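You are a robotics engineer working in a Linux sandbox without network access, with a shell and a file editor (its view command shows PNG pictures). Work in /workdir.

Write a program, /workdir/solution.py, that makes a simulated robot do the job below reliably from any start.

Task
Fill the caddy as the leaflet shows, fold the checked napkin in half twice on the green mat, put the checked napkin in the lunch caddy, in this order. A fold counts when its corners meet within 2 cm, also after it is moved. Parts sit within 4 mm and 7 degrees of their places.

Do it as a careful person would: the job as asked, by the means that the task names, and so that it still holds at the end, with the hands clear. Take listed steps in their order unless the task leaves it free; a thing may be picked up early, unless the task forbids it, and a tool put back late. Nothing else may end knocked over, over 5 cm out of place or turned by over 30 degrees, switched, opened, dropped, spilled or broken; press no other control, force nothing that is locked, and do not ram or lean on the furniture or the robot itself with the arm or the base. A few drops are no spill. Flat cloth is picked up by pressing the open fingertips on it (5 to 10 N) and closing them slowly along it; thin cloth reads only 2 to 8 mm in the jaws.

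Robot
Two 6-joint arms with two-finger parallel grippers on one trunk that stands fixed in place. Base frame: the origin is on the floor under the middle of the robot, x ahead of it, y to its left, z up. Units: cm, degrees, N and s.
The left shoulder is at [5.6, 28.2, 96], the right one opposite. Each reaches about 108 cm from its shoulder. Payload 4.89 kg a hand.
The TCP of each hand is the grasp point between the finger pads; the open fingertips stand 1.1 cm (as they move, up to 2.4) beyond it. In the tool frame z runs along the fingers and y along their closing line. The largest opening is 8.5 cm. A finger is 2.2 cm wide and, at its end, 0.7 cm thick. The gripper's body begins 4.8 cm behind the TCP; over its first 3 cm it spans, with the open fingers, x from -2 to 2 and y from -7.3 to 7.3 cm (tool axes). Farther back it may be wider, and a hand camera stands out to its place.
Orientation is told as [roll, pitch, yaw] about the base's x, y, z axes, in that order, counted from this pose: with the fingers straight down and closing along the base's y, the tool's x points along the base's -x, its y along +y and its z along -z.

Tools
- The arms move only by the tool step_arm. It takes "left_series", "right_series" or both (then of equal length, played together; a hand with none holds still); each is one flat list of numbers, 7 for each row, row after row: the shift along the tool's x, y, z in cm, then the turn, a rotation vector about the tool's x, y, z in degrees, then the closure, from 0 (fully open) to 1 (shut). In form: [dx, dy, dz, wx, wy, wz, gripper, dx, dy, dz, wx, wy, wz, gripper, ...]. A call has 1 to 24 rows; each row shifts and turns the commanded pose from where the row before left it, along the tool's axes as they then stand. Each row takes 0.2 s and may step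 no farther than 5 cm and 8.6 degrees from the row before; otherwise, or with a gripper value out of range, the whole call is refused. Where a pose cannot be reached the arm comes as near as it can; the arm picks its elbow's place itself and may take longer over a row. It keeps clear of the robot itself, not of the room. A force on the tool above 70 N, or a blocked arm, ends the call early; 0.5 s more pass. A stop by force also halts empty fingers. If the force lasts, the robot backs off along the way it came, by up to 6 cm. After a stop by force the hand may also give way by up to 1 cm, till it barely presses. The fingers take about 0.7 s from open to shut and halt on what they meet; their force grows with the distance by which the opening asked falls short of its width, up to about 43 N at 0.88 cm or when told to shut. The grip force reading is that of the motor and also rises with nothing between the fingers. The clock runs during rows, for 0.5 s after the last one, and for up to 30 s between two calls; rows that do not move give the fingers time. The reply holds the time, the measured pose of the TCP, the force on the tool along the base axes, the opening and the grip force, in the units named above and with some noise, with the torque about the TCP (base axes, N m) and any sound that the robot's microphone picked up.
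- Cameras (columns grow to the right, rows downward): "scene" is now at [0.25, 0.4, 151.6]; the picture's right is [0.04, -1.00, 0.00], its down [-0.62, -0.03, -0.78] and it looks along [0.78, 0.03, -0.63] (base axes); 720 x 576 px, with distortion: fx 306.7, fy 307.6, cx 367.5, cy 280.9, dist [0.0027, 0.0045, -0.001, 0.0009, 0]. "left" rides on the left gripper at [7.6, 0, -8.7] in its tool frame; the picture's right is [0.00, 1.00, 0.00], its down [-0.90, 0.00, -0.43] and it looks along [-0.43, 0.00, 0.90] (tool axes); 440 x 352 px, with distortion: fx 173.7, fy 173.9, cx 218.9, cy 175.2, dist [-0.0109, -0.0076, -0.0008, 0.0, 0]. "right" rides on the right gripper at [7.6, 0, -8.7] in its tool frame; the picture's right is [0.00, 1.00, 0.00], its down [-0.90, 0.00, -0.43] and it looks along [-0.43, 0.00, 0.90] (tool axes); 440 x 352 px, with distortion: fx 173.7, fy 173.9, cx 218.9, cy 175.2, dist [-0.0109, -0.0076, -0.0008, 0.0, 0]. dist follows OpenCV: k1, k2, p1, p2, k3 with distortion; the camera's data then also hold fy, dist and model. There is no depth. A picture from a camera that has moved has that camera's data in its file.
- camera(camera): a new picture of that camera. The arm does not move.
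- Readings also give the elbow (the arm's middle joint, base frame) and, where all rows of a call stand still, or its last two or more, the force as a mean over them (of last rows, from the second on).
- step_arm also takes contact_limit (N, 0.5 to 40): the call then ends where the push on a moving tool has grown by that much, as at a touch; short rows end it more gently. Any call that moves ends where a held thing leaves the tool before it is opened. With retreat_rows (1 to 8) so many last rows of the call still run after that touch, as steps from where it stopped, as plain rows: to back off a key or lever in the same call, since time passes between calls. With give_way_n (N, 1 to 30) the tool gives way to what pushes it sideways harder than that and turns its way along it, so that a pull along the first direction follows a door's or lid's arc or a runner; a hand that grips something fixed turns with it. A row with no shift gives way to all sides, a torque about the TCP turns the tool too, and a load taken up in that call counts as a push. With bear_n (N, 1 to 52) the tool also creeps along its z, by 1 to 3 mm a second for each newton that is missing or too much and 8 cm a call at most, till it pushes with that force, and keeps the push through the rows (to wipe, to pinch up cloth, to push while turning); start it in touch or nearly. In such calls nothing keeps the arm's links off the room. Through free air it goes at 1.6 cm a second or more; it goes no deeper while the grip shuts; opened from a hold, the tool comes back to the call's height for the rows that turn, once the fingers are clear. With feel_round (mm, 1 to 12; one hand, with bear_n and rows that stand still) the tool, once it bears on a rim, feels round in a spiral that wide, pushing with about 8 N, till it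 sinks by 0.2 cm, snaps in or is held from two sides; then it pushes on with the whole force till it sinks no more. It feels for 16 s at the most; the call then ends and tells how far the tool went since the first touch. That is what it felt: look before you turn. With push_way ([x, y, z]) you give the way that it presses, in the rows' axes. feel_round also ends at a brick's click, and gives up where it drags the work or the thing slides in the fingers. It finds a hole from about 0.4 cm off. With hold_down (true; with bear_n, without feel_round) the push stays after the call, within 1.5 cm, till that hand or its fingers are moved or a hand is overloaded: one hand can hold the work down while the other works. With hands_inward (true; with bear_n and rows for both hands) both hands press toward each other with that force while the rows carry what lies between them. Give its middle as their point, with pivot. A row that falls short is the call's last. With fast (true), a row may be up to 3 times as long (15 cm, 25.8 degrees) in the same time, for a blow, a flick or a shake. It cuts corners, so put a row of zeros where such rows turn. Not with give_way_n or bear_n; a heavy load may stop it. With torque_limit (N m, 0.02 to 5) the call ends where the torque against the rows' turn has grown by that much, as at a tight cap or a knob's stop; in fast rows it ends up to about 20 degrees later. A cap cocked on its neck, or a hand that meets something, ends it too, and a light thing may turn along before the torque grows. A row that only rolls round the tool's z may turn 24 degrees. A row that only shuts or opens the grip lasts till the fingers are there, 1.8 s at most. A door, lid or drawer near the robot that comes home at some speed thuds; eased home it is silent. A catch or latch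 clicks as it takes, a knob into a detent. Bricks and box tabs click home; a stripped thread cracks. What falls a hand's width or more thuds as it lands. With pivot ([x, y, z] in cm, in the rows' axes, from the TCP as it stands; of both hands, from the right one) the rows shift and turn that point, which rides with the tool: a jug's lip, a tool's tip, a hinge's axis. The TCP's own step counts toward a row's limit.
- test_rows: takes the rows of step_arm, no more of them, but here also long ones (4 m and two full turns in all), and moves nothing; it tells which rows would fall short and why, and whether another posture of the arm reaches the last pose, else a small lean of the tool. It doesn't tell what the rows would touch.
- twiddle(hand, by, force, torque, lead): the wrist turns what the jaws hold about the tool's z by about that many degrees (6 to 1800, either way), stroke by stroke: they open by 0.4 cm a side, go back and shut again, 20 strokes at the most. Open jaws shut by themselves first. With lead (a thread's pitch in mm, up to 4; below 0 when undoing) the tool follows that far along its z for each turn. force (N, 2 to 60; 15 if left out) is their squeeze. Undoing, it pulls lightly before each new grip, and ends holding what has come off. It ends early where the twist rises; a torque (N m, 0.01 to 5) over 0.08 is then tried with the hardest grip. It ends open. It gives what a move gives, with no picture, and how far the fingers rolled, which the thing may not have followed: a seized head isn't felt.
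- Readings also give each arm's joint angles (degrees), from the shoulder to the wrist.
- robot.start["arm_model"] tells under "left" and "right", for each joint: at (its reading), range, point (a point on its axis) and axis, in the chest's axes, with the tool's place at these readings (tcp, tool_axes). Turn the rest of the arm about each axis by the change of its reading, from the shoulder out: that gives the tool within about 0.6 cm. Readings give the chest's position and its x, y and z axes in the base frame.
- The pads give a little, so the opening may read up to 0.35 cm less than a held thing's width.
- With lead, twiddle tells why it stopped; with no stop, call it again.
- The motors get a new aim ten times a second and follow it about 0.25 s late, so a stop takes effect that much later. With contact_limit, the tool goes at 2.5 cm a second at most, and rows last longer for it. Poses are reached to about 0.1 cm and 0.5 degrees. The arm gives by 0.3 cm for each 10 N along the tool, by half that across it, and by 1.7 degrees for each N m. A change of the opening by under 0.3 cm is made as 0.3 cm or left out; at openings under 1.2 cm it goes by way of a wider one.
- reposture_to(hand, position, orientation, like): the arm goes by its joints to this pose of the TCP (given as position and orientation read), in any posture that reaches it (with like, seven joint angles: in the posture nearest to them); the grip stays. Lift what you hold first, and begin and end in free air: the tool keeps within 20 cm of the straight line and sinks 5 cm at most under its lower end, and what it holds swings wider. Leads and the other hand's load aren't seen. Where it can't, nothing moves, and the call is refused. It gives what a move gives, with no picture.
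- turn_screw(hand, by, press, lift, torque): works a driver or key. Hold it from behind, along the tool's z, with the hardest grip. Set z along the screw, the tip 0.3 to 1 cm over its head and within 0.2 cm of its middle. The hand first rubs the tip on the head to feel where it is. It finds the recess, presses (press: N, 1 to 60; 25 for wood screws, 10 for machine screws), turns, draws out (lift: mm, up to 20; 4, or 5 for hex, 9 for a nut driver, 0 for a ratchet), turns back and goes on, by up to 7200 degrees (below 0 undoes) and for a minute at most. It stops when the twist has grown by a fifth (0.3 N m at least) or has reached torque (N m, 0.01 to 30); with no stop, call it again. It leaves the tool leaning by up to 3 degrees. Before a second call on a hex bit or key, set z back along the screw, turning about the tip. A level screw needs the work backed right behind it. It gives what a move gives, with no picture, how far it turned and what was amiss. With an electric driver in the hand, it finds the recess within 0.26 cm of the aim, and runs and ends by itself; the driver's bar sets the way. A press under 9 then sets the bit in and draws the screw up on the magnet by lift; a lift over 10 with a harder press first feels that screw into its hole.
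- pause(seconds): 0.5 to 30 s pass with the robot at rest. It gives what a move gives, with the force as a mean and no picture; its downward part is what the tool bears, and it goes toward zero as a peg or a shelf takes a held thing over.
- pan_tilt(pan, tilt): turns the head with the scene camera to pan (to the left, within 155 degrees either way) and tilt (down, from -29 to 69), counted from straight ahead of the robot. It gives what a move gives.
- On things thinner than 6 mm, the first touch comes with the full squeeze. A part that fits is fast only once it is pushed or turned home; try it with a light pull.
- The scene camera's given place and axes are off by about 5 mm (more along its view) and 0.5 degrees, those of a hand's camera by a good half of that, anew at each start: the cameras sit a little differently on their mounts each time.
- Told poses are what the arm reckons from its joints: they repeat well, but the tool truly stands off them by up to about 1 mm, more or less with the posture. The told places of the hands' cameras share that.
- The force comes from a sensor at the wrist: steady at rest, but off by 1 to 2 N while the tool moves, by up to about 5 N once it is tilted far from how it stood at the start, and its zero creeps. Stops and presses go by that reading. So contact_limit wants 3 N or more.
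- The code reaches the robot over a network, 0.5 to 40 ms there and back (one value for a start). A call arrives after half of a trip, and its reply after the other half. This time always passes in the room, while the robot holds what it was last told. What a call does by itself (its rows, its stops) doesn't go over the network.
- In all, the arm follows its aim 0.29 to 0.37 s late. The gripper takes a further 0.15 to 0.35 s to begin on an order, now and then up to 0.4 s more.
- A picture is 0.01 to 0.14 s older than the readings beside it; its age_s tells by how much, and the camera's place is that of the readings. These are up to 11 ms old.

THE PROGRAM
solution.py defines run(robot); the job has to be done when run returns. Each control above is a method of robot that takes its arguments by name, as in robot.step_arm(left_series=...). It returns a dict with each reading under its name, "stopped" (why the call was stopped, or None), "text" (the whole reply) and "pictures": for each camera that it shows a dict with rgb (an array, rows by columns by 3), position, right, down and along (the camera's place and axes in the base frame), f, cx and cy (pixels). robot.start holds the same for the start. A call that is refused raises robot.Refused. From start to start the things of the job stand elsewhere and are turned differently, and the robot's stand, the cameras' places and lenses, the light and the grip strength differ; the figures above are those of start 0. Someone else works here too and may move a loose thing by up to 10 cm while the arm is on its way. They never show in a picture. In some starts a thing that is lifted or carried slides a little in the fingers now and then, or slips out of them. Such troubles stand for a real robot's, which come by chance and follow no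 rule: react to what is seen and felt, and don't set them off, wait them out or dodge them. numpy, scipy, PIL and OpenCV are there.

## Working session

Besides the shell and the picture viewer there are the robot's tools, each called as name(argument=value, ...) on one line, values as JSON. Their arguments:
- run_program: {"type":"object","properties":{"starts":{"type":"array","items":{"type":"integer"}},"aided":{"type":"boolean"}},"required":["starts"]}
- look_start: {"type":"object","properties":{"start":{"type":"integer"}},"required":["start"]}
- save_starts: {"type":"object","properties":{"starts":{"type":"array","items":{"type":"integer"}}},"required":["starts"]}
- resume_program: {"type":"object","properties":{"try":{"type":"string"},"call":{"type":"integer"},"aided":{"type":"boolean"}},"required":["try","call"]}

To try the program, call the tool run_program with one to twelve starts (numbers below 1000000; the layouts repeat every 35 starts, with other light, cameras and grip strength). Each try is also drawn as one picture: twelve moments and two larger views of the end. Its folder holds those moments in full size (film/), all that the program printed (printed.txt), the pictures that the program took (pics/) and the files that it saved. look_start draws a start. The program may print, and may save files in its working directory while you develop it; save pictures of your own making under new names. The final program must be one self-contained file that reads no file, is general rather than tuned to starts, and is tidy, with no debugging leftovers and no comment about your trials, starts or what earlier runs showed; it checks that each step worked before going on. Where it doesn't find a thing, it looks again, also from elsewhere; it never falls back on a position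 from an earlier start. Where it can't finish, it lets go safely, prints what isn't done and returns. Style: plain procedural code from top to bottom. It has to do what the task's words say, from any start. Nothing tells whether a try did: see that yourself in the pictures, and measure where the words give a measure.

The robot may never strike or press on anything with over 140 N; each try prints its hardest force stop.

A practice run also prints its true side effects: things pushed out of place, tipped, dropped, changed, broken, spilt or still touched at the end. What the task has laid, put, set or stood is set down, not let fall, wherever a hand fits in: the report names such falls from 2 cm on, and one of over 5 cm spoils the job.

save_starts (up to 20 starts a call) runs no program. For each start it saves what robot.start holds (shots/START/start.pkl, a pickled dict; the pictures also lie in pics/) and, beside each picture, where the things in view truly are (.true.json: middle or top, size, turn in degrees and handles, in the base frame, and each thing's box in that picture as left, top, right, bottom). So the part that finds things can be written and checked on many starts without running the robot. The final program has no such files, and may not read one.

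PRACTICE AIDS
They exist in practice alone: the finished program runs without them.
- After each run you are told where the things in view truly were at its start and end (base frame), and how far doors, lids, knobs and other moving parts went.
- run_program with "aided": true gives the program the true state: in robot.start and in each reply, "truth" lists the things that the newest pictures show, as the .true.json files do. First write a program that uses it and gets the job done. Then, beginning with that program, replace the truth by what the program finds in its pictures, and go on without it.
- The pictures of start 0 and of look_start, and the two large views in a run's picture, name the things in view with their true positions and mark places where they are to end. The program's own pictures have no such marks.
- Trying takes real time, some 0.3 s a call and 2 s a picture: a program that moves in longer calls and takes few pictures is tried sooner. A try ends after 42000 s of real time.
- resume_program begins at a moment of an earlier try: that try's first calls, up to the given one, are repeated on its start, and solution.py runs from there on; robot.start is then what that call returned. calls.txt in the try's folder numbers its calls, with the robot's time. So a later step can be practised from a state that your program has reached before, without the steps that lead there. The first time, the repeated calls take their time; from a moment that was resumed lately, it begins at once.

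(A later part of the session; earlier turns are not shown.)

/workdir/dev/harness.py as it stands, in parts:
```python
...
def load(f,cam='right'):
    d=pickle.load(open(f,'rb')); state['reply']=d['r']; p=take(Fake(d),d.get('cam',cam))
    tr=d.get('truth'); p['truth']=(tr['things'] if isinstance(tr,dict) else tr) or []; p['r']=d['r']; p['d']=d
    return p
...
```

run_program(starts=[401,405,420,421,422,423], aided=true)

```text
start 401: the program ran to its end; ended at 96 s after 54 calls; force stops 0; side effects: none; picture: runs/031_start401/film.png
truly, at the start (base frame, cm): salt shaker middle [70.7, 6.2, 77.3], turned -82.0 degrees; pepper shaker middle [87.1, 3.3, 77.3], turned -82.0 degrees; dill shaker middle [79.9, 10.9, 77.3], turned -80.0 degrees; match safe middle [70.5, -39.0, 77.8], turned -79.0 degrees; oil bottle middle [82.1, -32.3, 78.8], turned -64.0 degrees; enamel cup middle [72.0, 12.9, 76.5], turned -90.0 degrees; enamel cup middle [80.1, 3.9, 76.5], turned -97.0 degrees; enamel cup middle [70.4, -32.2, 76.5], turned -97.0 degrees; enamel cup middle [81.5, -39.6, 76.5], turned -102.0 degrees; checked napkin middle [92.0, 28.9, 74.0], its own corners [[77.0, 43.8, 74.2], [77.0, 14.0, 74.0], [107.0, 13.9, 74.0], [107.0, 44.0, 74.0]], 100% lying open; green mat top [102.5, -1.5, 74.0], turned -90.0 degrees; lunch caddy top [74.2, -13.0, 74.6], turned -90.0 degrees; lunch caddy middle [80.5, -13.0, 76.0], turned -90.0 degrees
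truly, at the end (base frame, cm): salt shaker middle [70.4, 5.2, 77.4], turned -75.0 degrees; pepper shaker middle [87.1, 3.3, 77.3], turned -82.0 degrees; dill shaker middle [79.9, 10.9, 77.3], turned -80.0 degrees; match safe middle [70.5, -39.0, 77.8], turned -79.0 degrees; oil bottle middle [84.0, -28.0, 78.8], turned -44.0 degrees; enamel cup middle [69.3, 9.7, 76.5], turned -112.0 degrees; enamel cup middle [80.1, 3.9, 76.5], turned -97.0 degrees; enamel cup middle [70.4, -32.2, 76.5], turned -97.0 degrees; enamel cup middle [80.7, -42.3, 76.5], turned -96.0 degrees; checked napkin middle [92.0, 28.9, 74.0], its own corners [[77.0, 43.8, 74.2], [77.0, 14.0, 74.0], [107.0, 13.9, 74.0], [107.0, 44.0, 74.0]], 100% lying open; green mat top [102.5, -1.5, 74.0], turned -90.0 degrees; lunch caddy top [74.2, -13.0, 74.6], turned -90.0 degrees; lunch caddy middle [80.5, -13.0, 76.0], turned -90.0 degrees
Done.

start 405: the program ran to its end; ended at 615 s after 292 calls; force stops 0; side effects: none; picture: runs/031_start405/film.png
truly, at the start (base frame, cm): salt shaker middle [69.0, 5.2, 77.3], turned -91.0 degrees; pepper shaker middle [85.0, 4.0, 77.3], turned -82.0 degrees; dill shaker middle [77.3, 10.5, 77.3], turned -68.0 degrees; match safe middle [72.0, -39.0, 77.8], turned -98.0 degrees; oil bottle middle [81.1, -31.1, 78.8], turned -72.0 degrees; enamel cup middle [67.6, 12.9, 76.5], turned -112.0 degrees; enamel cup middle [77.2, 3.6, 76.5], turned -85.0 degrees; enamel cup middle [69.5, -32.6, 76.5], turned -88.0 degrees; enamel cup middle [81.2, -39.6, 76.5], turned -81.0 degrees; checked napkin middle [97.7, 26.5, 74.0], its own corners [[81.9, 40.6, 74.2], [83.5, 10.8, 74.0], [113.5, 12.4, 74.0], [111.9, 42.3, 74.0]], 100% lying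 open; green mat top [102.5, -1.5, 74.0], turned -90.0 degrees; lunch caddy top [74.2, -13.0, 74.6], turned -90.0 degrees; lunch caddy middle [80.5, -13.0, 76.0], turned -90.0 degrees
truly, at the end (base frame, cm): salt shaker middle [69.0, 5.2, 77.3], turned -91.0 degrees; pepper shaker middle [85.0, 4.0, 77.3], turned -82.0 degrees; dill shaker middle [77.3, 10.5, 77.3], turned -68.0 degrees; match safe middle [72.0, -39.0, 77.8], turned -98.0 degrees; oil bottle middle [84.7, -31.4, 76.0], turned -79.0 degrees; enamel cup middle [79.9, -12.5, 77.7], turned -70.0 degrees; enamel cup middle [77.2, 3.6, 76.5], turned -85.0 degrees; enamel cup middle [67.5, 17.9, 76.5], turned 36.0 degrees; enamel cup middle [80.3, -18.7, 77.1], turned -67.0 degrees; checked napkin middle [97.7, 26.5, 74.0], its own corners [[81.9, 40.6, 74.2], [83.5, 10.8, 74.0], [113.5, 12.4, 74.0], [111.9, 42.3, 74.0]], 100% lying open; green mat top [102.5, -1.5, 74.0], turned -90.0 degrees; lunch caddy top [74.2, -13.1, 74.6], turned -90.0 degrees; lunch caddy middle [80.5, -13.1, 76.0], turned -90.0 degrees; wing nut middle [94.0, 47.0, 76.9], turned -10.0 degrees; crank handle middle [99.0, 46.9, 77.5], turned 180.0 degrees
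Not done: lacking ['cup'] fallen ['cup', 'oil'].

start 420: the program ran to its end; ended at 315 s after 158 calls; force stops 0; side effects: none; picture: runs/031_start420/film.png
truly, at the start (base frame, cm): salt shaker middle [66.1, 3.3, 77.3], turned -88.0 degrees; pepper shaker middle [88.8, 4.0, 77.3], turned -79.0 degrees; dill shaker middle [79.5, 11.4, 77.3], turned -102.0 degrees; match safe middle [69.6, -37.5, 77.8], turned -98.0 degrees; oil bottle middle [78.8, -32.0, 78.8], turned -109.0 degrees; enamel cup middle [69.9, 12.8, 76.5], turned -92.0 degrees; enamel cup middle [75.6, 3.9, 76.5], turned -85.0 degrees; enamel cup middle [70.4, -30.5, 76.5], turned -74.0 degrees; enamel cup middle [80.6, -39.9, 76.5], turned -93.0 degrees; checked napkin middle [92.0, 29.0, 74.0], its own corners [[77.0, 43.9, 74.2], [77.0, 14.0, 74.0], [107.0, 14.0, 74.0], [107.0, 44.0, 74.0]], 100% lying open; green mat top [102.5, -1.5, 74.0], turned -90.0 degrees; lunch caddy top [74.2, -13.0, 74.6], turned -90.0 degrees
truly, at the end (base frame, cm): salt shaker middle [67.2, 1.2, 77.4], turned -86.0 degrees; pepper shaker middle [88.8, 4.0, 77.3], turned -79.0 degrees; dill shaker middle [73.6, 8.8, 77.4], turned -130.0 degrees; oil bottle middle [78.8, -32.0, 78.8], turned -109.0 degrees; enamel cup middle [69.7, 12.9, 76.5], turned -92.0 degrees; enamel cup middle [75.6, 3.9, 76.5], turned -85.0 degrees; enamel cup middle [70.5, -13.2, 77.1], turned -107.0 degrees; checked napkin middle [92.0, 29.0, 74.0], its own corners [[77.0, 43.9, 74.2], [77.0, 14.0, 74.0], [107.0, 14.0, 74.0], [107.0, 44.0, 74.0]], 100% lying open; green mat top [102.5, -1.5, 74.0], turned -90.0 degrees; lunch caddy top [74.2, -13.0, 74.6], turned -90.0 degrees; lunch caddy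 middle [80.5, -13.0, 76.0], turned -90.0 degrees
Done.

start 421: the program ran to its end; ended at 173 s after 87 calls; force stops 0; side effects: none; picture: runs/031_start421/film.png
truly, at the start (base frame, cm): salt shaker middle [66.3, 2.8, 77.3], turned -80.0 degrees; pepper shaker middle [88.1, 6.2, 77.3], turned -117.0 degrees; dill shaker middle [74.7, 10.6, 77.3], turned -92.0 degrees; match safe middle [73.4, -38.5, 77.8], turned -93.0 degrees; oil bottle middle [80.8, -32.1, 78.8], turned -84.0 degrees; enamel cup middle [68.5, 12.1, 76.5], turned -95.0 degrees; enamel cup middle [75.5, 3.4, 76.5], turned -85.0 degrees; enamel cup middle [73.9, -30.6, 76.5], turned -85.0 degrees; enamel cup middle [82.0, -39.0, 76.5], turned -93.0 degrees; checked napkin middle [97.6, 24.5, 74.0], its own corners [[82.1, 38.9, 74.2], [83.2, 9.0, 74.0], [113.2, 10.1, 74.0], [112.0, 40.1, 74.0]], 100% lying open; green mat top [102.5, -1.5, 74.0], turned -90.0 degrees; lunch caddy top [74.2, -13.0, 74.6], turned -90.0 degrees; lunch caddy middle [80.5, -13.0, 76.0], turned -90.0 degrees
truly, at the end (base frame, cm): salt shaker middle [66.3, 2.6, 77.4], turned -78.0 degrees; pepper shaker middle [88.1, 6.2, 77.3], turned -117.0 degrees; dill shaker middle [74.7, 10.6, 77.3], turned -92.0 degrees; match safe middle [70.7, -13.1, 78.4], turned -13.0 degrees; oil bottle middle [80.8, -32.1, 78.8], turned -84.0 degrees; enamel cup middle [62.7, 6.4, 76.5], turned -83.0 degrees; enamel cup middle [75.5, 3.4, 76.5], turned -85.0 degrees; enamel cup middle [73.9, -30.6, 76.5], turned -85.0 degrees; enamel cup middle [82.0, -39.0, 76.5], turned -93.0 degrees; checked napkin middle [97.6, 24.5, 74.0], its own corners [[82.1, 38.9, 74.2], [83.2, 9.0, 74.0], [113.2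, 10.1, 74.0], [112.0, 40.1, 74.0]], 100% lying open; green mat top [102.5, -1.5, 74.0], turned -90.0 degrees; lunch caddy top [74.2, -13.0, 74.6], turned -90.0 degrees; lunch caddy middle [80.5, -13.0, 76.0], turned -90.0 degrees; wing nut middle [94.0, 47.0, 76.9], turned -10.0 degrees
Done.

start 422: the program ran to its end; ended at 391 s after 197 calls; force stops 16, the hardest at 284 N; side effects: lc cup1 on the floor; pressed on work table with the arm or base; picture: runs/031_start422/film.png
truly, at the start (base frame, cm): salt shaker middle [71.9, 5.8, 77.3], turned -63.0 degrees; pepper shaker middle [88.8, 3.5, 77.3], turned -60.0 degrees; dill shaker middle [81.0, 9.9, 77.3], turned -91.0 degrees; match safe middle [71.5, -39.3, 77.8], turned -76.0 degrees; oil bottle middle [78.9, -33.0, 78.8], turned -93.0 degrees; enamel cup middle [67.6, 14.5, 76.5], turned -117.0 degrees; enamel cup middle [81.5, 3.1, 76.5], turned -95.0 degrees; enamel cup middle [71.8, -32.4, 76.5], turned -104.0 degrees; enamel cup middle [83.4, -39.6, 76.5], turned -91.0 degrees; checked napkin middle [92.0, 28.9, 74.0], its own corners [[77.0, 43.8, 74.2], [77.0, 14.0, 74.0], [107.0, 13.9, 74.0], [107.0, 44.0, 74.0]], 100% lying open; green mat top [102.5, -1.5, 74.0], turned -90.0 degrees; lunch caddy top [74.2, -13.0, 74.6], turned -90.0 degrees; lunch caddy middle [80.5, -13.0, 76.0], turned -90.0 degrees
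truly, at the end (base frame, cm): salt shaker middle [85.3, 0.4, 75.6], turned 84.0 degrees; pepper shaker middle [88.8, 3.6, 77.4], turned -60.0 degrees; dill shaker middle [81.0, 9.9, 77.3], turned -91.0 degrees; match safe middle [71.1, -41.4, 77.8], turned -107.0 degrees; oil bottle middle [76.9, 25.6, 76.0], turned -125.0 degrees; enamel cup middle [-19.2, 47.7, 2.5], turned -151.0 degrees; enamel cup middle [83.2, 5.5, 76.5], turned -32.0 degrees; enamel cup middle [78.1, -46.4, 76.5], turned -165.0 degrees; enamel cup middle [85.6, -43.3, 76.5], turned -104.0 degrees; checked napkin middle [92.0, 28.9, 74.0], its own corners [[77.0, 43.8, 74.2], [77.0, 14.0, 74.0], [107.0, 13.9, 74.0], [107.0, 44.0, 74.0]], 100% lying open; green mat top [102.5, -1.5, 74.0], turned -90.0 degrees; lunch caddy top [80.9, -26.6, 74.6], turned -72.0 degrees; lunch caddy middle [86.9, -24.6, 76.0], turned -72.0 degrees; loon t-shirt middle [116.7, -28.5, 76.6], its own corners (two of the hem, then the upper outer ends) [[118.9, -33.8, 74.6], [114.2, -30.9, 74.3], [119.6, -27.1, 74.1], [104.1, -31.1, 74.4]], the middle of its top edge [112.5, -24.1, 74.2], 20% lying open
Stopped: the caddy is nowhere to be seen
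Not done: filling the caddy, folding the napkin, putting the napkin in the caddy.

start 423: the program ran to its end; ended at 758 s after 357 calls; force stops 0; side effects: none; picture: runs/031_start423/film.png
truly, at the start (base frame, cm): salt shaker middle [68.0, 1.7, 77.3], turned -99.0 degrees; pepper shaker middle [89.9, 0.8, 77.3], turned -80.0 degrees; dill shaker middle [76.9, 6.0, 77.3], turned -87.0 degrees; match safe middle [71.4, -43.2, 77.8], turned -91.0 degrees; oil bottle middle [78.2, -36.5, 78.8], turned -94.0 degrees; enamel cup middle [67.6, 9.0, 76.5], turned -90.0 degrees; enamel cup middle [81.8, -0.8, 76.5], turned -96.0 degrees; enamel cup middle [70.1, -35.7, 76.5], turned -64.0 degrees; enamel cup middle [78.3, -44.0, 76.5], turned -83.0 degrees; checked napkin middle [96.6, 20.4, 74.0], its own corners [[81.4, 35.1, 74.2], [81.8, 5.2, 74.0], [111.8, 5.7, 74.0], [111.4, 35.7, 74.0]], 100% lying open; green mat top [102.5, -6.5, 74.0], turned -90.0 degrees; lunch caddy top [74.2, -18.0, 74.6], turned -90.0 degrees; lunch caddy middle [80.5, -18.0, 76.0], turned -90.0 degrees
truly, at the end (base frame, cm): salt shaker middle [68.0, 1.7, 77.3], turned -99.0 degrees; pepper shaker middle [95.7, -0.8, 75.6], turned -91.0 degrees; dill shaker middle [76.9, 6.0, 77.3], turned -87.0 degrees; oil bottle middle [78.2, -36.6, 78.8], turned -96.0 degrees; enamel cup middle [70.5, -17.9, 77.1], turned -59.0 degrees; enamel cup middle [67.3, 13.1, 76.5], turned -75.0 degrees; checked napkin middle [96.6, 20.4, 74.0], its own corners [[81.4, 35.1, 74.2], [81.8, 5.2, 74.0], [111.8, 5.7, 74.0], [111.4, 35.7, 74.0]], 100% lying open; green mat top [102.5, -6.5, 74.0], turned -90.0 degrees; lunch caddy top [74.2, -18.0, 74.6], turned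 -90.0 degrees; lunch caddy middle [80.5, -18.0, 76.0], turned -90.0 degrees; wing nut middle [94.0, 42.0, 76.9], turned -10.0 degrees; crank handle middle [99.0, 41.9, 77.5], turned 180.0 degrees
Not done: lacking ['cup'] fallen ['cup', 'pepper'].
```

```bash
cd /workdir; sed -n '/TOPPLED/,$p' runs/031_start422/log.txt | grep -vE 'both|cand' | cut -c1-260 | head -70
```

```text
 27   45.6 TOPPLED oil [ 78.95 -32.9   78.15]
 29   48.9    true oil (82.50 -33.80 76.00) rel [ 10.54 -39.72 -14.38] tilt 90 yaw -109.00
 29   48.9 there salt [-0.03  0.04  0.  ] 0.73 0.92
 31   54.2    true salt (71.90 5.80 77.30) rel [ 0.02 -0.11 -2.48] tilt 0 yaw -63.00
 31   54.2    true oil (82.50 -33.80 76.00) rel [ 10.62 -39.71  -3.78] tilt 90 yaw -109.00
 31   54.2 there salt [0.02 0.02 0.  ] 0.65 0.83
 32   56.3 grip 3.16 24.80
 32   56.3 carry salt height 6.60 bend [73.11  3.29 10.18]
 37   64.4 TOPPLED salt [74.3   0.67 78.15]
 39   67.0    true oil (82.50 -33.80 76.00) rel [ 15.01 -48.39 -13.46] tilt 90 yaw -109.00
 39   67.0 there cup [ 0. -0.  0.] 0.70 1.00
 41   72.2    true oil (82.50 -33.80 76.00) rel [ 14.9  -48.36  -3.13] tilt 90 yaw -109.00
 41   72.2    true cup (67.60 14.50 76.50) rel [ 0.   -0.06 -2.63] tilt 0 yaw -117.00
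 41   72.2 there cup [0.01 0.02 0.  ] 0.76 1.00
 42   74.5 grip 5.32 24.00
 42   74.5 carry cup height 5.50 bend [67.55 14.57  9.93]
 46   79.3 HEARD (heard: thud, thud)
 47   82.1 TOPPLED cup [67.55 14.58 78.15]
 48   82.1 DATA
 50   88.3    true oil (82.50 -33.80 76.00) rel [  7.83 -20.95 -26.22] tilt 90 yaw -109.00
 50   88.3 track [ 80.48 -12.95  -0.01] 0.99
 52   90.8    true oil (82.50 -33.80 76.00) rel [ 10.1   -0.88 -20.08] tilt 90 yaw -109.00
 54   94.0    true oil (82.50 -33.80 76.00) rel [ 10.04 -38.9  -20.26] tilt 90 yaw -109.00
 54   94.0   suspect oil [ 78.68 -32.55  76.15] 0.81
 54   94.0   suspect oil [ 83.08 -31.35  76.15] 0.23
 56  101.1    true oil (82.50 -33.80 76.00) rel [  7.76  -0.69 -12.58] tilt 90 yaw -109.00
 58  103.1    true oil (82.50 -33.80 76.00) rel [ -3.07  10.46 -12.08] tilt 90 yaw -109.00
 61  106.5    true oil (82.50 -33.80 76.00) rel [ -0.02 -14.37 -12.18] tilt 90 yaw -109.00
 61  106.5 CLOSE oil [ 78.68 -32.55  76.15] -> [ 82.01 -33.57  75.73] [ 0.92 -0.36 -0.13] 0.33
 61  106.5   suspect salt [76.68  2.65 75.71] 0.55
 61  106.5   suspect salt [105.88 -49.35  75.71] 0.25
 61  106.5   suspect salt [77.48  9.05 75.71] 0.22
 63  118.2    true oil (82.50 -33.80 76.00) rel [  9.3  -34.29 -12.78] tilt 90 yaw -109.00
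 65  120.1    true oil (82.50 -33.80 76.00) rel [ -4.71 -28.3  -12.39] tilt 90 yaw -109.00
 67  122.8    true oil (82.50 -33.80 76.00) rel [  8.53 -49.51 -12.35] tilt 90 yaw -109.00
 67  122.8 CLOSE salt [76.68  2.65 75.71] -> [75.47  0.83 77.5 ] [0. 0. 1.] 0.59
 69  133.2    true oil (82.50 -33.80 76.00) rel [ 17.99 -44.86 -18.18] tilt 90 yaw -109.00
 71  135.8    true oil (82.50 -33.80 76.00) rel [ 17.99 -20.84 -18.14] tilt 90 yaw -109.00
 73  138.4    true oil (82.50 -33.80 76.00) rel [ 18.14   5.16 -18.18] tilt 90 yaw -109.00
 75  141.7    true oil (82.50 -33.80 76.00) rel [ -1.99   3.16 -18.13] tilt 90 yaw -109.00
 77  145.3    true oil (82.50 -33.80 76.00) rel [ -1.85 -42.82 -18.25] tilt 90 yaw -109.00
 77  145.3 LOOSE ((cup [ 83.45 -39.49] 1.00) (cup [ 71.76 -32.28] 1.00) (matches [ 71.54 -39.16] 1.00) (cup [81.46  3.19] 1.00) (dill [80.92  9.99] 1.00) (pepper [88.75  3.6 ] 1.00) (oil [ 77.54 -31.81] -0.13) (salt [75.47  0.83] 1.00))
 77  145.3 LIFT oil [ 80.75 -33.07  76.85] heading -22.00 z [ 0.16 -0.07 -0.98] y [0.37 0.93 0.  ] 5.80
 79  156.3 at it w (8.52 5.84) ([ 58.   50.  102.9] [ 81.1 -33.3  75. ])
 81  156.3    true oil (90.80 -35.00 76.00) rel [10.05 -1.87 -0.89] tilt 90 yaw 91.00
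 86  163.4    true oil (90.80 -35.00 76.00) rel [ 16.19 -22.03 -26.22] tilt 90 yaw 91.00
 86  163.4 track [ 80.49 -12.92  -0.07] 0.98
 88  165.8    true oil (90.80 -35.00 76.00) rel [ 18.26  -2.03 -20.18] tilt 90 yaw 91.00
 90  169.0    true oil (90.80 -35.00 76.00) rel [ 18.36 -40.17 -20.13] tilt 90 yaw 91.00
 90  169.0   suspect oil [ 86.69 -34.52  76.15] 0.83
 90  169.0   suspect oil [ 91.09 -33.32  76.15] 0.65
 92  176.1    true oil (90.80 -35.00 76.00) rel [  7.92  -0.08 -12.57] tilt 90 yaw 91.00
 94  178.1    true oil (90.80 -35.00 76.00) rel [ -2.23  11.46 -12.2 ] tilt 90 yaw 91.00
 96  180.7    true oil (90.80 -35.00 76.00) rel [ -0.1  -13.42 -12.14] tilt 90 yaw 91.00
 96  180.7 CLOSE oil [ 86.69 -34.52  76.15] -> [ 88.32 -34.92  76.07] [-1.   -0.02  0.01] 0.42
 96  180.7   suspect salt [76.29  1.88 75.71] 0.56
 96  180.7   suspect salt [77.49  9.08 75.71] 0.22
 96  180.7   suspect salt [82.69 29.48 75.71] 0.12
 99  192.9    true oil (90.80 -35.00 76.00) rel [ 17.9  -34.86 -12.75] tilt 90 yaw 91.00
101  194.9    true oil (90.80 -35.00 76.00) rel [  3.3  -29.09 -12.14] tilt 90 yaw 91.00
104  198.4    true oil (90.80 -35.00 76.00) rel [ 16.63 -50.33 -12.18] tilt 90 yaw 91.00
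104  198.4 CLOSE salt [76.29  1.88 75.71] -> [75.45  0.85 77.5 ] [0. 0. 1.] 0.61
106  208.0    true oil (90.80 -35.00 76.00) rel [ 26.24 -46.05 -18.12] tilt 90 yaw 91.00
108  210.4    true oil (90.80 -35.00 76.00) rel [ 26.34 -22.04 -18.16] tilt 90 yaw 91.00
110  213.0    true oil (90.80 -35.00 76.00) rel [ 26.25   3.86 -18.1 ] tilt 90 yaw 91.00
112  216.6    true oil (90.80 -35.00 76.00) rel [  6.28   1.91 -18.15] tilt 90 yaw 91.00
114  220.2    true oil (90.80 -35.00 76.00) rel [  6.19 -44.06 -18.22] tilt 90 yaw 91.00
114  220.2 LOOSE ((cup [ 83.46 -39.48] 1.00) (matches [ 71.54 -39.16] 1.00) (cup [ 71.77 -32.27] 1.00) (cup [81.48  3.18] 1.00) (dill [80.94 10.01] 1.00) (pepper [88.77  3.62] 1.00) (oil [ 93.17 -34.83] 0.01) (salt [75.45  0.85] 1.00))
114  220.2 LIFT oil [ 88.68 -34.53  77.45] heading 2.13 z [ 0.5  -0.22 -0.84] y [-0.04  0.96 -0.28] 5.80
116  230.7 at it w (8.52 5.84) ([ 58.   50.  102.9] [ 89.6 -34.9  75.9])
```

View /workdir/runs/031_start422/film.png

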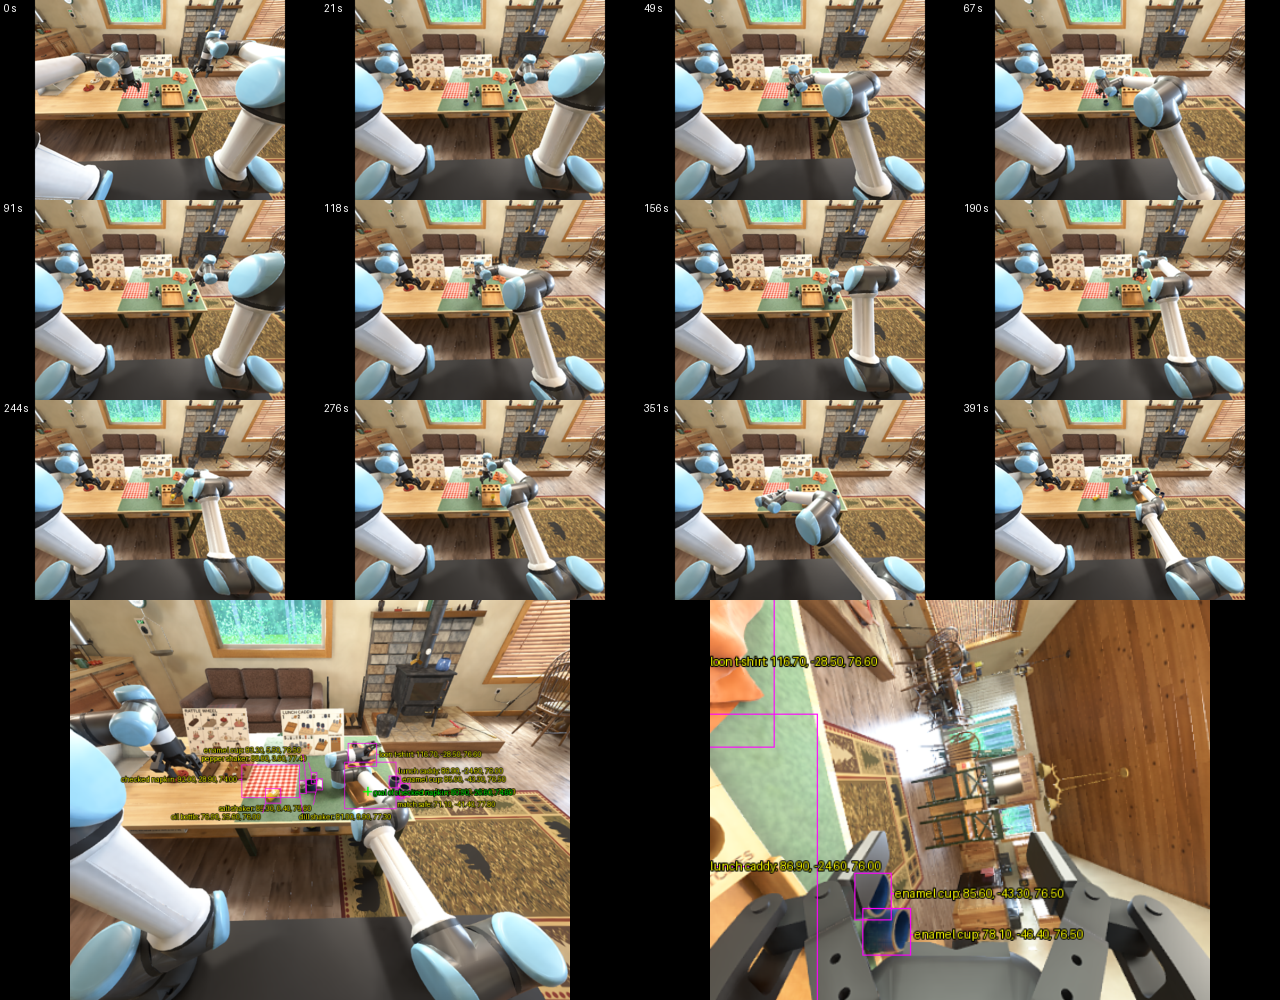

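```bash
cd /workdir; sed -n '/116  230.7 at it/,$p' runs/031_start422/log.txt | grep -vE 'both|cand|true|suspect' | cut -c1-330 | head -30; python - <<'E'
import pickle,glob
for f in sorted(glob.glob('/workdir/runs/031_start422/c*.pkl')):
    n=int(f[-7:-4])
    if 110<n<190:
        r=pickle.load(open(f,'rb'))['r']; print(n,r['time_s'],r['right_position'],r['right_orientation'],r['right_joint angles'],r['right_elbow'])
E
```

```text
116  230.7 at it w (8.52 5.84) ([ 58.   50.  102.9] [ 89.6 -34.9  75.9])
119  231.9 rest oil upright True lean -59.83 (3.16 [ 71.63 -13.87  79.32] -40.00)
119  231.9 SET ASIDE oil [ 71.63 -13.87  79.32]
122  243.5 set down w (8.52 3.87) ([ 58.   50.  102.9] [ 70.1 -12.6  80.5])
127  249.6 track [ 80.53 -12.9    0.  ] 0.99
138  267.1 CLOSE oil [ 71.53 -12.1   76.75] -> [ 70.5  -12.96  79.63] [ 0.01 -0.03 -1.  ] 0.39
144  278.4 CLOSE salt [76.73  1.1  75.71] -> [75.43  0.84 77.5 ] [0. 0. 1.] 0.56
155  298.4 LOOSE ((cup [ 83.48 -39.48] 1.00) (matches [ 71.57 -39.14] 1.00) (cup [ 71.79 -32.25] 1.00) (cup [81.49  3.19] 1.00) (dill [80.94 10.02] 1.00) (pepper [88.79  3.62] 1.00) (oil [ 70.45 -12.82] -1.00) (salt [75.43  0.84] 1.00))
155  298.4 LIFT oil [ 70.49 -12.92  80.83] heading -110.00 z [ 0.  0. -1.] y [ 0.94 -0.34  0.  ] 5.80
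157  328.6 at it w (8.52 5.80) ([ 58.   50.  102.9] [ 70.5 -12.9  78.8])
160  330.8 rest oil upright False lean 178.29 (2.98 [66.54 12.93 76.1 ] -40.00)
160  330.8 SET ASIDE oil [66.54 12.93 76.1 ]
162  339.6 STRAYED right [ 0.39 -2.47  7.85] (right hand out of reach, approached as far as the arm can: row 1 (row 1: the arm would meet the robot's body; short by 1.0 cm and 7.0 degrees))
163  340.4 STRAYED right [ 0.39 -2.47 13.66] (right hand out of reach, approached as far as the arm can: row 1 (row 1: the arm would meet the robot's body; short by 1.0 cm and 1.0 degrees))
166  355.4 STRAYED right [ 0.24 -2.49 15.93] ()
166  355.4 set down w (8.52 3.83) ([ 58.   50.  102.9] [68.3  8.9 90.1])
168  355.4 HEARD (heard: thud)
170  360.0 STOP stopped in row 2 (right hand): the force on the tool passed its limit at 268 N (the readings are from after the stop); the commanded pose is now the measured one
171  361.9 STOP stopped in row 1 (right hand): the force on the tool passed its limit at 164 N (the readings are from after the stop); the commanded pose is now the measured one
172  361.9 track [ 80.26 -14.05  -0.02] 0.27
173  365.1 STOP stopped in row 2 (right hand): the force on the tool passed its limit at 149 N (the readings are from after the stop); the commanded pose is now the measured one
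174  367.3 STOP stopped in row 1 (right hand): the arm was blocked (forearm on something outside); the commanded pose is now the measured one
175  368.5 STOP stopped in row 1 (right hand): the force on the tool passed its limit at 115 N (the readings are from after the stop); the commanded pose is now the measured one
176  368.5 spot_caddy (0.34 [107. -58.  15.])
177  370.3 STOP stopped in row 2 (right hand): the force on the tool passed its limit at 141 N (the readings are from after the stop); the commanded pose is now the measured one
178  370.9 STOP stopped in row 1 (right hand): the force on the tool passed its limit at 100 N (the readings are from after the stop); the commanded pose is now the measured one
179  370.9 spot_caddy (0.28 [108.  -63.5  12. ])
180  371.7 STOP stopped in row 1 (right hand): the force on the tool passed its limit at 167 N (the readings are from after the stop); the commanded pose is now the measured one
181  373.3 STOP stopped in row 2 (right hand): the force on the tool passed its limit at 130 N (the readings are from after the stop); the commanded pose is now the measured one
182  373.3 spot_caddy (0.12 [107.5 -54.    0. ])
112 216.6 [84.52, -36.91, 94.15] [-0.1, -24.9, 10.1] [-8.5, 34.1, 0.0, 85.0, 142.9, 82.4, -16.9] [29.71, -44.79, 131.2]
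114 220.2 [84.61, 9.06, 94.22] [0.2, -34.8, 19.5] [25.6, 53.2, 0.0, 56.3, 144.2, 93.3, 5.0] [36.39, -26.6, 121.52]
117 230.7 [88.59, -34.49, 77.48] [-18.2, -28.7, 11.1] [-0.5, 54.4, 0.0, 81.8, 167.7, 102.4, -10.4] [40.6, -41.62, 120.7]
118 230.7 [88.59, -34.49, 77.48] [-18.2, -28.7, 11.1] [-0.5, 54.4, 0.0, 81.8, 167.7, 102.4, -10.4] [40.6, -41.62, 120.7]
123 243.5 [71.57, -13.86, 81.67] [0.0, 59.8, -40.1] [0.9, 64.8, 0.0, 43.5, 55.9, 55.4, 23.6] [44.48, -40.7, 114.09]
127 249.6 [74.45, -12.76, 102.18] [-0.3, -4.9, 0.2] [13.2, 32.3, 0.0, 67.1, 104.2, 91.4, 12.9] [28.0, -36.09, 131.9]
129 252.1 [72.5, -32.95, 96.06] [0.2, -17.9, 9.6] [-5.5, 20.3, 0.0, 100.0, 137.5, 85.2, -14.5] [20.7, -42.69, 135.9]
131 255.2 [72.36, 5.13, 96.14] [0.1, -22.0, 25.0] [26.0, 37.3, 0.0, 75.2, 134.4, 90.2, 0.9] [28.78, -30.11, 129.79]
133 261.7 [67.96, -13.87, 88.73] [-0.2, -0.2, 25.0] [13.1, 31.9, 0.0, 87.4, 119.5, 90.2, -11.8] [27.7, -36.2, 132.11]
135 263.7 [81.53, -21.29, 88.14] [-0.1, 0.0, 24.4] [5.5, 45.5, 0.0, 64.5, 110.0, 90.1, -18.9] [36.12, -38.4, 125.81]
138 267.1 [71.22, 1.51, 88.24] [-0.1, 0.0, 24.4] [23.9, 45.6, 0.0, 64.2, 109.7, 90.1, -0.5] [33.51, -29.0, 125.69]
140 273.8 [73.31, -1.02, 88.67] [0.2, 0.4, 31.4] [21.5, 46.2, 0.0, 62.4, 108.2, 89.9, -9.8] [34.29, -30.09, 125.42]
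142 275.8 [87.78, -6.79, 88.2] [0.3, -0.3, 31.4] [14.6, 65.7, 0.0, 25.8, 91.8, 89.7, -16.8] [43.3, -31.59, 113.5]
144 278.4 [74.82, 14.55, 88.1] [-0.2, 0.0, 31.3] [30.8, 66.2, 0.0, 25.1, 91.3, 90.2, -0.5] [39.01, -21.5, 113.2]
147 286.6 [64.54, 11.1, 94.14] [0.2, -15.1, -10.1] [35.7, 39.9, 0.0, 69.4, 120.1, 100.7, 44.8] [27.69, -25.5, 128.61]
149 289.2 [64.53, -12.84, 94.29] [0.0, -15.0, 0.1] [16.2, 21.0, 0.0, 100.5, 136.0, 94.1, 15.5] [20.4, -37.09, 135.72]
151 291.8 [64.41, -38.9, 94.22] [-0.1, -15.0, 10.0] [-12.6, 11.8, 0.0, 113.1, 138.8, 84.4, -21.9] [14.59, -43.2, 137.6]
153 294.9 [84.6, -36.89, 94.13] [-0.1, -24.9, 9.9] [-8.4, 34.2, 0.0, 84.9, 143.0, 82.5, -16.8] [29.8, -44.79, 131.08]
155 298.4 [84.43, 9.11, 94.16] [0.2, -34.9, 19.9] [25.7, 53.0, 0.0, 56.7, 144.5, 93.1, 4.7] [36.3, -26.7, 121.61]
158 328.6 [70.51, -12.9, 80.75] [0.0, 0.3, -110.3] [13.3, 40.9, 0.0, 85.4, 126.5, 89.7, 123.5] [32.9, -34.91, 128.09]
159 328.6 [70.51, -12.9, 80.75] [0.0, 0.3, -110.3] [13.3, 40.9, 0.0, 85.4, 126.5, 89.7, 123.5] [32.9, -34.91, 128.09]
167 355.4 [66.78, 10.44, 90.83] [12.6, -70.7, -58.1] [47.6, 58.4, 0.0, 59.7, 111.0, 161.1, 101.8] [29.92, -14.8, 118.29]
172 361.9 [79.91, 7.72, 85.27] [83.5, -36.5, -129.9] [40.7, 96.2, 0.0, 10.9, 153.0, 172.2, 96.9] [37.61, -13.99, 91.41]
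176 368.5 [78.73, -17.92, 96.93] [122.7, -11.9, -148.8] [23.1, 101.3, 0.1, -0.2, 257.6, 144.9, 13.9] [44.11, -24.98, 87.61]
179 370.9 [80.29, -19.27, 98.91] [121.1, -12.7, -149.2] [21.8, 99.7, 0.1, -0.1, 253.7, 146.0, 15.7] [44.6, -25.8, 88.79]
182 373.3 [81.32, -20.99, 102.98] [120.2, -11.8, -150.4] [20.7, 96.2, 0.1, 0.5, 251.2, 146.9, 16.1] [45.32, -26.42, 91.38]
185 375.9 [81.53, -21.47, 105.15] [120.0, -10.9, -150.5] [20.3, 94.8, 0.1, 0.3, 249.7, 147.1, 16.9] [45.5, -26.7, 92.41]
188 378.2 [84.25, -21.01, 108.13] [111.5, -19.1, -149.2] [20.9, 90.0, 0.1, 3.6, 234.9, 153.6, 21.4] [45.39, -26.21, 95.99]
```

```bash
cd /workdir; for r in 405 423 420 421; do echo == $r; sed -n '/DATA/,$p' runs/031_start$r/log.txt | grep -E 'CLOSE|LIFT|ROLL|rest |STOP|STRAYED|HEARD|at it|set down' | cut -c1-150 | head -32;  sed -n '/DATA/,$p' runs/031_start$r/log.txt | grep true | awk '{print $4,$5,$6,$7,$(NF-2),$NF}' | awk '!s[$0]++' | head -14; done
```

```text
== 405
 60  112.4 CLOSE cup [ 79.82 -13.12  77.32] -> [ 79.96 -12.49  77.58] [ 0.74 -0.48  0.48] 0.56
 68  128.7 CLOSE oil [ 81.02 -31.92  76.04] -> [ 84.67 -31.44  75.88] [0.98 0.19 0.02] 0.67
 74  148.7 rest cup upright True lean 20.00 (3.10 [ 70.46 -17.09  79.59] 40.00)
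 77  161.2 set down w (8.51 5.37) ([ 58.   50.  102.9] [ 71.1 -16.7  77.7])
 92  182.7 CLOSE cup [ 79.44 -12.73  77.32] -> [ 79.94 -12.49  77.55] [ 0.74 -0.48  0.48] 0.64
100  198.7 CLOSE oil [ 81.04 -31.93  76.04] -> [ 84.66 -31.44  75.91] [0.98 0.19 0.02] 0.67
105  217.7 rest cup upright True lean 20.00 (3.10 [67.49 17.89 78.88] 20.00)
109  231.2 set down w (8.51 5.29) ([ 58.   50.  102.9] [68.2 18.1 76.9])
125  254.0 CLOSE cup [ 79.43 -12.74  77.32] -> [ 79.94 -12.5   77.61] [ 0.74 -0.48  0.48] 0.59
131  268.7 CLOSE oil [ 81.03 -31.94  76.04] -> [ 84.66 -31.43  75.9 ] [0.98 0.2  0.02] 0.69
136  285.2 rest cup upright True lean 20.10 (3.10 [67.45 17.87 79.01] 20.00)
139  295.9 set down w (8.51 5.40) ([ 58.   50.  102.9] [68.1 18.1 77.1])
154  317.6 CLOSE cup [ 79.41 -13.09  77.32] -> [ 79.95 -12.52  77.55] [ 0.74 -0.47  0.48] 0.56
160  330.4 CLOSE oil [ 81.01 -31.89  76.04] -> [ 84.65 -31.46  75.91] [0.98 0.2  0.02] 0.67
165  347.5 rest cup upright True lean 20.10 (3.10 [67.42 17.92 78.94] 20.00)
168  358.6 set down w (8.51 5.33) ([ 58.   50.  102.9] [68.2 18.1 77. ])
183  380.9 CLOSE cup [ 79.44 -12.72  77.32] -> [ 79.95 -12.55  77.58] [ 0.73 -0.48  0.48] 0.62
189  393.8 CLOSE oil [ 81.04 -31.92  76.04] -> [ 84.65 -31.46  75.92] [0.98 0.2  0.02] 0.65
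195  411.2 rest cup upright True lean 20.20 (3.10 [67.42 17.88 78.99] 20.00)
198  422.0 set down w (8.51 5.40) ([ 58.   50.  102.9] [68.1 18.1 77.1])
214  445.3 CLOSE cup [ 79.39 -12.72  77.32] -> [ 79.95 -12.52  77.56] [ 0.74 -0.47  0.48] 0.62
221  459.6 CLOSE oil [ 80.99 -31.92  76.04] -> [ 84.64 -31.47  75.92] [0.98 0.19 0.02] 0.66
226  476.1 rest cup upright True lean 19.90 (3.10 [67.43 17.89 78.94] 20.00)
229  487.0 set down w (8.51 5.37) ([ 58.   50.  102.9] [68.1 18.1 77. ])
245  509.7 CLOSE cup [ 79.43 -12.71  77.32] -> [ 79.96 -12.52  77.52] [ 0.74 -0.48  0.48] 0.63
252  525.0 CLOSE oil [ 81.03 -31.91  76.04] -> [ 84.66 -31.45  75.91] [0.98 0.2  0.02] 0.67
258  542.4 rest cup upright True lean 20.30 (3.10 [67.49 17.91 78.96] 20.00)
259  548.0 STOP stopped in row 17 (right hand): the held thing left the tool; the commanded pose is now the measured one
259  548.0 set down w (8.51 4.74) ([ 58.   50.  102.9] [68.2 18.1 83.8])
275  570.1 CLOSE cup [ 79.42 -12.73  77.32] -> [ 79.94 -12.52  77.57] [ 0.74 -0.47  0.48] 0.60
281  583.9 CLOSE oil [ 81.02 -31.93  76.04] -> [ 84.65 -31.45  75.92] [0.98 0.2  0.02] 0.63
286  601.0 rest cup upright True lean 20.20 (3.10 [67.52 17.9  78.96] 20.00)
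oil (84.70 -31.40 76.00) 90 -79.00
cup (79.90 -12.50 77.70) 61 -70.00
cup (69.50 -32.60 76.50) 0 -88.00
cup (70.60 -17.20 77.10) 0 -23.00
cup (67.50 17.90 76.50) 0 -13.00
cup (67.50 17.90 76.50) 0 -3.00
cup (67.60 17.90 76.50) 0 6.00
cup (67.40 17.90 76.50) 0 17.00
cup (67.50 17.90 76.50) 0 26.00
cup (67.80 17.70 76.50) 0 27.00
== 423
 61  118.1 CLOSE cup [ 71.35 -33.51  76.63] -> [ 72.11 -32.51  76.98] [-0.53 -0.71  0.46] 0.52
 67  132.6 CLOSE cup [ 79.75 -45.51  76.63] -> [ 78.26 -43.81  76.45] [0. 0. 1.] 0.66
 74  150.5 CLOSE pepper [93.75 -0.71 75.51] -> [95.62 -0.56 75.41] [ 1.   -0.01 -0.01] 0.52
 79  168.5 rest cup upright True lean 19.80 (3.28 [ 70.34 -17.94  79.5 ] 20.00)
 83  182.3 set down w (8.53 5.27) ([ 58.   50.  102.9] [ 71.1 -17.6  77.6])
 99  205.3 CLOSE cup [ 73.75 -31.49  76.63] -> [ 72.07 -32.61  76.97] [-0.53 -0.69  0.5 ] 0.55
106  220.3 CLOSE cup [ 79.75 -45.09  76.63] -> [ 78.25 -43.8   76.45] [0. 0. 1.] 0.74
112  233.8 CLOSE pepper [93.75 -0.69 75.51] -> [95.59 -0.56 75.38] [ 1.   -0.01 -0.02] 0.54
117  250.0 rest cup upright True lean 20.00 (3.10 [67.22 13.06 78.86] 20.00)
120  261.7 set down w (8.53 5.41) ([ 58.   50.  102.9] [67.9 13.3 77. ])
136  284.9 CLOSE cup [ 71.38 -33.48  76.63] -> [ 72.04 -32.6   77.19] [-0.53 -0.72  0.45] 0.53
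143  298.2 CLOSE cup [ 79.78 -45.48  76.63] -> [ 78.26 -43.79  76.45] [0. 0. 1.] 0.68
149  310.8 CLOSE cup [ 70.18 -19.08  77.23] -> [ 70.38 -17.71  77.05] [0. 0. 1.] 0.57
155  323.5 CLOSE pepper [93.78 -0.68 75.51] -> [95.61 -0.55 75.41] [ 1.   -0.01 -0.01] 0.51
160  339.8 rest cup upright True lean 19.90 (3.10 [67.18 13.04 78.84] 20.00)
163  350.6 set down w (8.53 5.27) ([ 58.   50.  102.9] [67.8 13.2 76.9])
179  373.8 CLOSE cup [ 71.35 -33.39  76.63] -> [ 72.1  -32.55  76.98] [-0.53 -0.7   0.47] 0.60
185  387.1 CLOSE cup [ 79.75 -45.39  76.63] -> [ 78.24 -43.8   76.45] [0. 0. 1.] 0.65
192  402.1 CLOSE pepper [93.75 -0.59 75.51] -> [95.62 -0.57 75.36] [ 1.   -0.02 -0.02] 0.51
197  417.8 rest cup upright True lean 20.10 (3.10 [67.25 13.17 78.86] 20.00)
200  428.7 set down w (8.53 5.41) ([ 58.   50.  102.9] [68.  13.4 77. ])
215  451.2 CLOSE cup [ 71.37 -33.5   76.63] -> [ 72.12 -32.54  77.01] [-0.54 -0.7   0.47] 0.56
222  466.7 CLOSE cup [ 79.77 -45.1   76.63] -> [ 78.24 -43.82  76.45] [0. 0. 1.] 0.66
228  480.0 CLOSE cup [ 70.17 -19.1   77.23] -> [ 70.41 -17.72  77.05] [0. 0. 1.] 0.58
234  492.6 CLOSE pepper [93.77 -0.7  75.51] -> [95.62 -0.54 75.35] [ 1.   -0.01 -0.01] 0.58
239  508.7 rest cup upright True lean 19.80 (3.10 [67.27 13.06 78.91] 20.00)
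242  519.7 set down w (8.53 5.30) ([ 58.   50.  102.9] [67.9 13.3 77. ])
257  542.5 CLOSE cup [ 71.34 -33.5   76.63] -> [ 72.11 -32.52  76.98] [-0.53 -0.7   0.47] 0.55
264  558.9 CLOSE cup [ 79.74 -45.1   76.63] -> [ 78.25 -43.81  76.45] [0. 0. 1.] 0.74
272  574.5 CLOSE pepper [93.74 -0.7  75.51] -> [95.62 -0.56 75.39] [ 1.   -0.   -0.01] 0.54
277  589.6 rest cup upright True lean 20.10 (3.10 [67.25 13.06 78.91] 20.00)
280  600.4 set down w (8.53 5.41) ([ 58.   50.  102.9] [67.9 13.3 77. ])
pepper (95.70 -0.80 75.60) 89 -91.00
cup (72.20 -32.70 77.10) 61 -39.00
cup (72.90 10.90 76.50) 0 -93.00
cup (81.80 -0.80 76.50) 0 -96.00
cup (67.20 13.00 76.50) 0 -136.00
cup (67.30 13.00 76.50) 0 -126.00
cup (67.50 13.20 76.50) 0 -116.00
cup (67.30 13.00 76.50) 0 -105.00
cup (67.40 13.00 76.50) 0 -96.00
cup (67.30 13.10 76.50) 0 -85.00
== 420
 61  105.8 CLOSE salt [67.54  1.32 75.52] -> [67.28  1.15 77.31] [0. 0. 1.] 0.64
 68  123.9 CLOSE matches [ 75.94 -25.88  75.52] -> [ 73.95 -26.08  75.48] [-1.   -0.03  0.02] 0.64
 73  141.2 rest cup upright True lean 20.20 (3.28 [ 70.46 -13.14  79.57] 20.00)
 76  153.4 set down w (8.50 5.35) ([ 58.   50.  102.9] [ 71.1 -12.9  77.6])
 92  175.6 CLOSE salt [67.55  1.31 75.52] -> [67.29  1.14 77.31] [0. 0. 1.] 0.64
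100  194.4 CLOSE matches [ 75.55 -25.89  75.52] -> [ 73.95 -26.07  75.49] [-1.   -0.03  0.02] 0.72
100  194.4 ROLL matches [ 0.03 -1.    0.  ]
126  245.7 CLOSE salt [67.59  1.32 75.52] -> [67.29  1.15 77.31] [0. 0. 1.] 0.67
133  261.5 CLOSE matches [ 76.39 -27.88  75.52] -> [ 74.06 -28.15  75.51] [-1.   -0.03  0.03] 0.79
133  261.5 LIFT matches [ 73.05 -28.4   77.04] heading 1.77 z [ 0.42  0.14 -0.9 ] y [-0.03  0.99  0.14] 4.10
136  276.6 at it w (8.50 4.13) ([ 58.   50.  102.9] [ 74.1 -28.1  75. ])
139  278.9 rest matches upright True lean -63.53 (2.92 [ 68.18 -33.57  78.75] -70.00)
143  292.2 set down w (8.50 3.08) ([ 58.   50.  102.9] [ 67.5 -31.6  77.7])
158  314.6 CLOSE salt [67.57  1.33 75.52] -> [67.27  1.15 77.31] [0. 0. 1.] 0.62
matches (73.90 -26.00 75.60) 89 -89.00
cup (70.10 -30.80 76.50) 0 -72.00
matches (74.00 -27.10 75.60) 89 -90.00
matches (74.00 -28.10 75.60) 89 96.00
oil (78.80 -32.00 78.80) 0 -109.00
== 421
 54   99.2 CLOSE salt [66.7   2.61 75.56] -> [66.26  2.66 77.35] [0. 0. 1.] 0.52
 61  116.0 CLOSE matches [ 78.7  -14.99  76.16] -> [ 79.8  -13.09  76.08] [0.13 0.99 0.05] 0.59
 61  116.0 LIFT matches [ 79.92 -12.18  77.42] heading -98.00 z [-0.06 -0.42 -0.91] y [ 0.99 -0.14 -0.  ] 5.00
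 64  132.9 at it w (8.51 4.99) ([ 57.9  50.  102.9] [ 79.8 -13.1  75.5])
 67  135.2 rest matches upright True lean -62.61 (3.16 [ 71.5  -13.85  79.32] -40.00)
 71  149.2 set down w (8.51 3.04) ([ 57.9  50.  102.9] [ 69.9 -12.5  78.5])
 87  173.4 CLOSE salt [66.7   2.61 75.56] -> [66.29  2.66 77.35] [0. 0. 1.] 0.52
matches (79.80 -13.20 76.20) 89 -10.00
```

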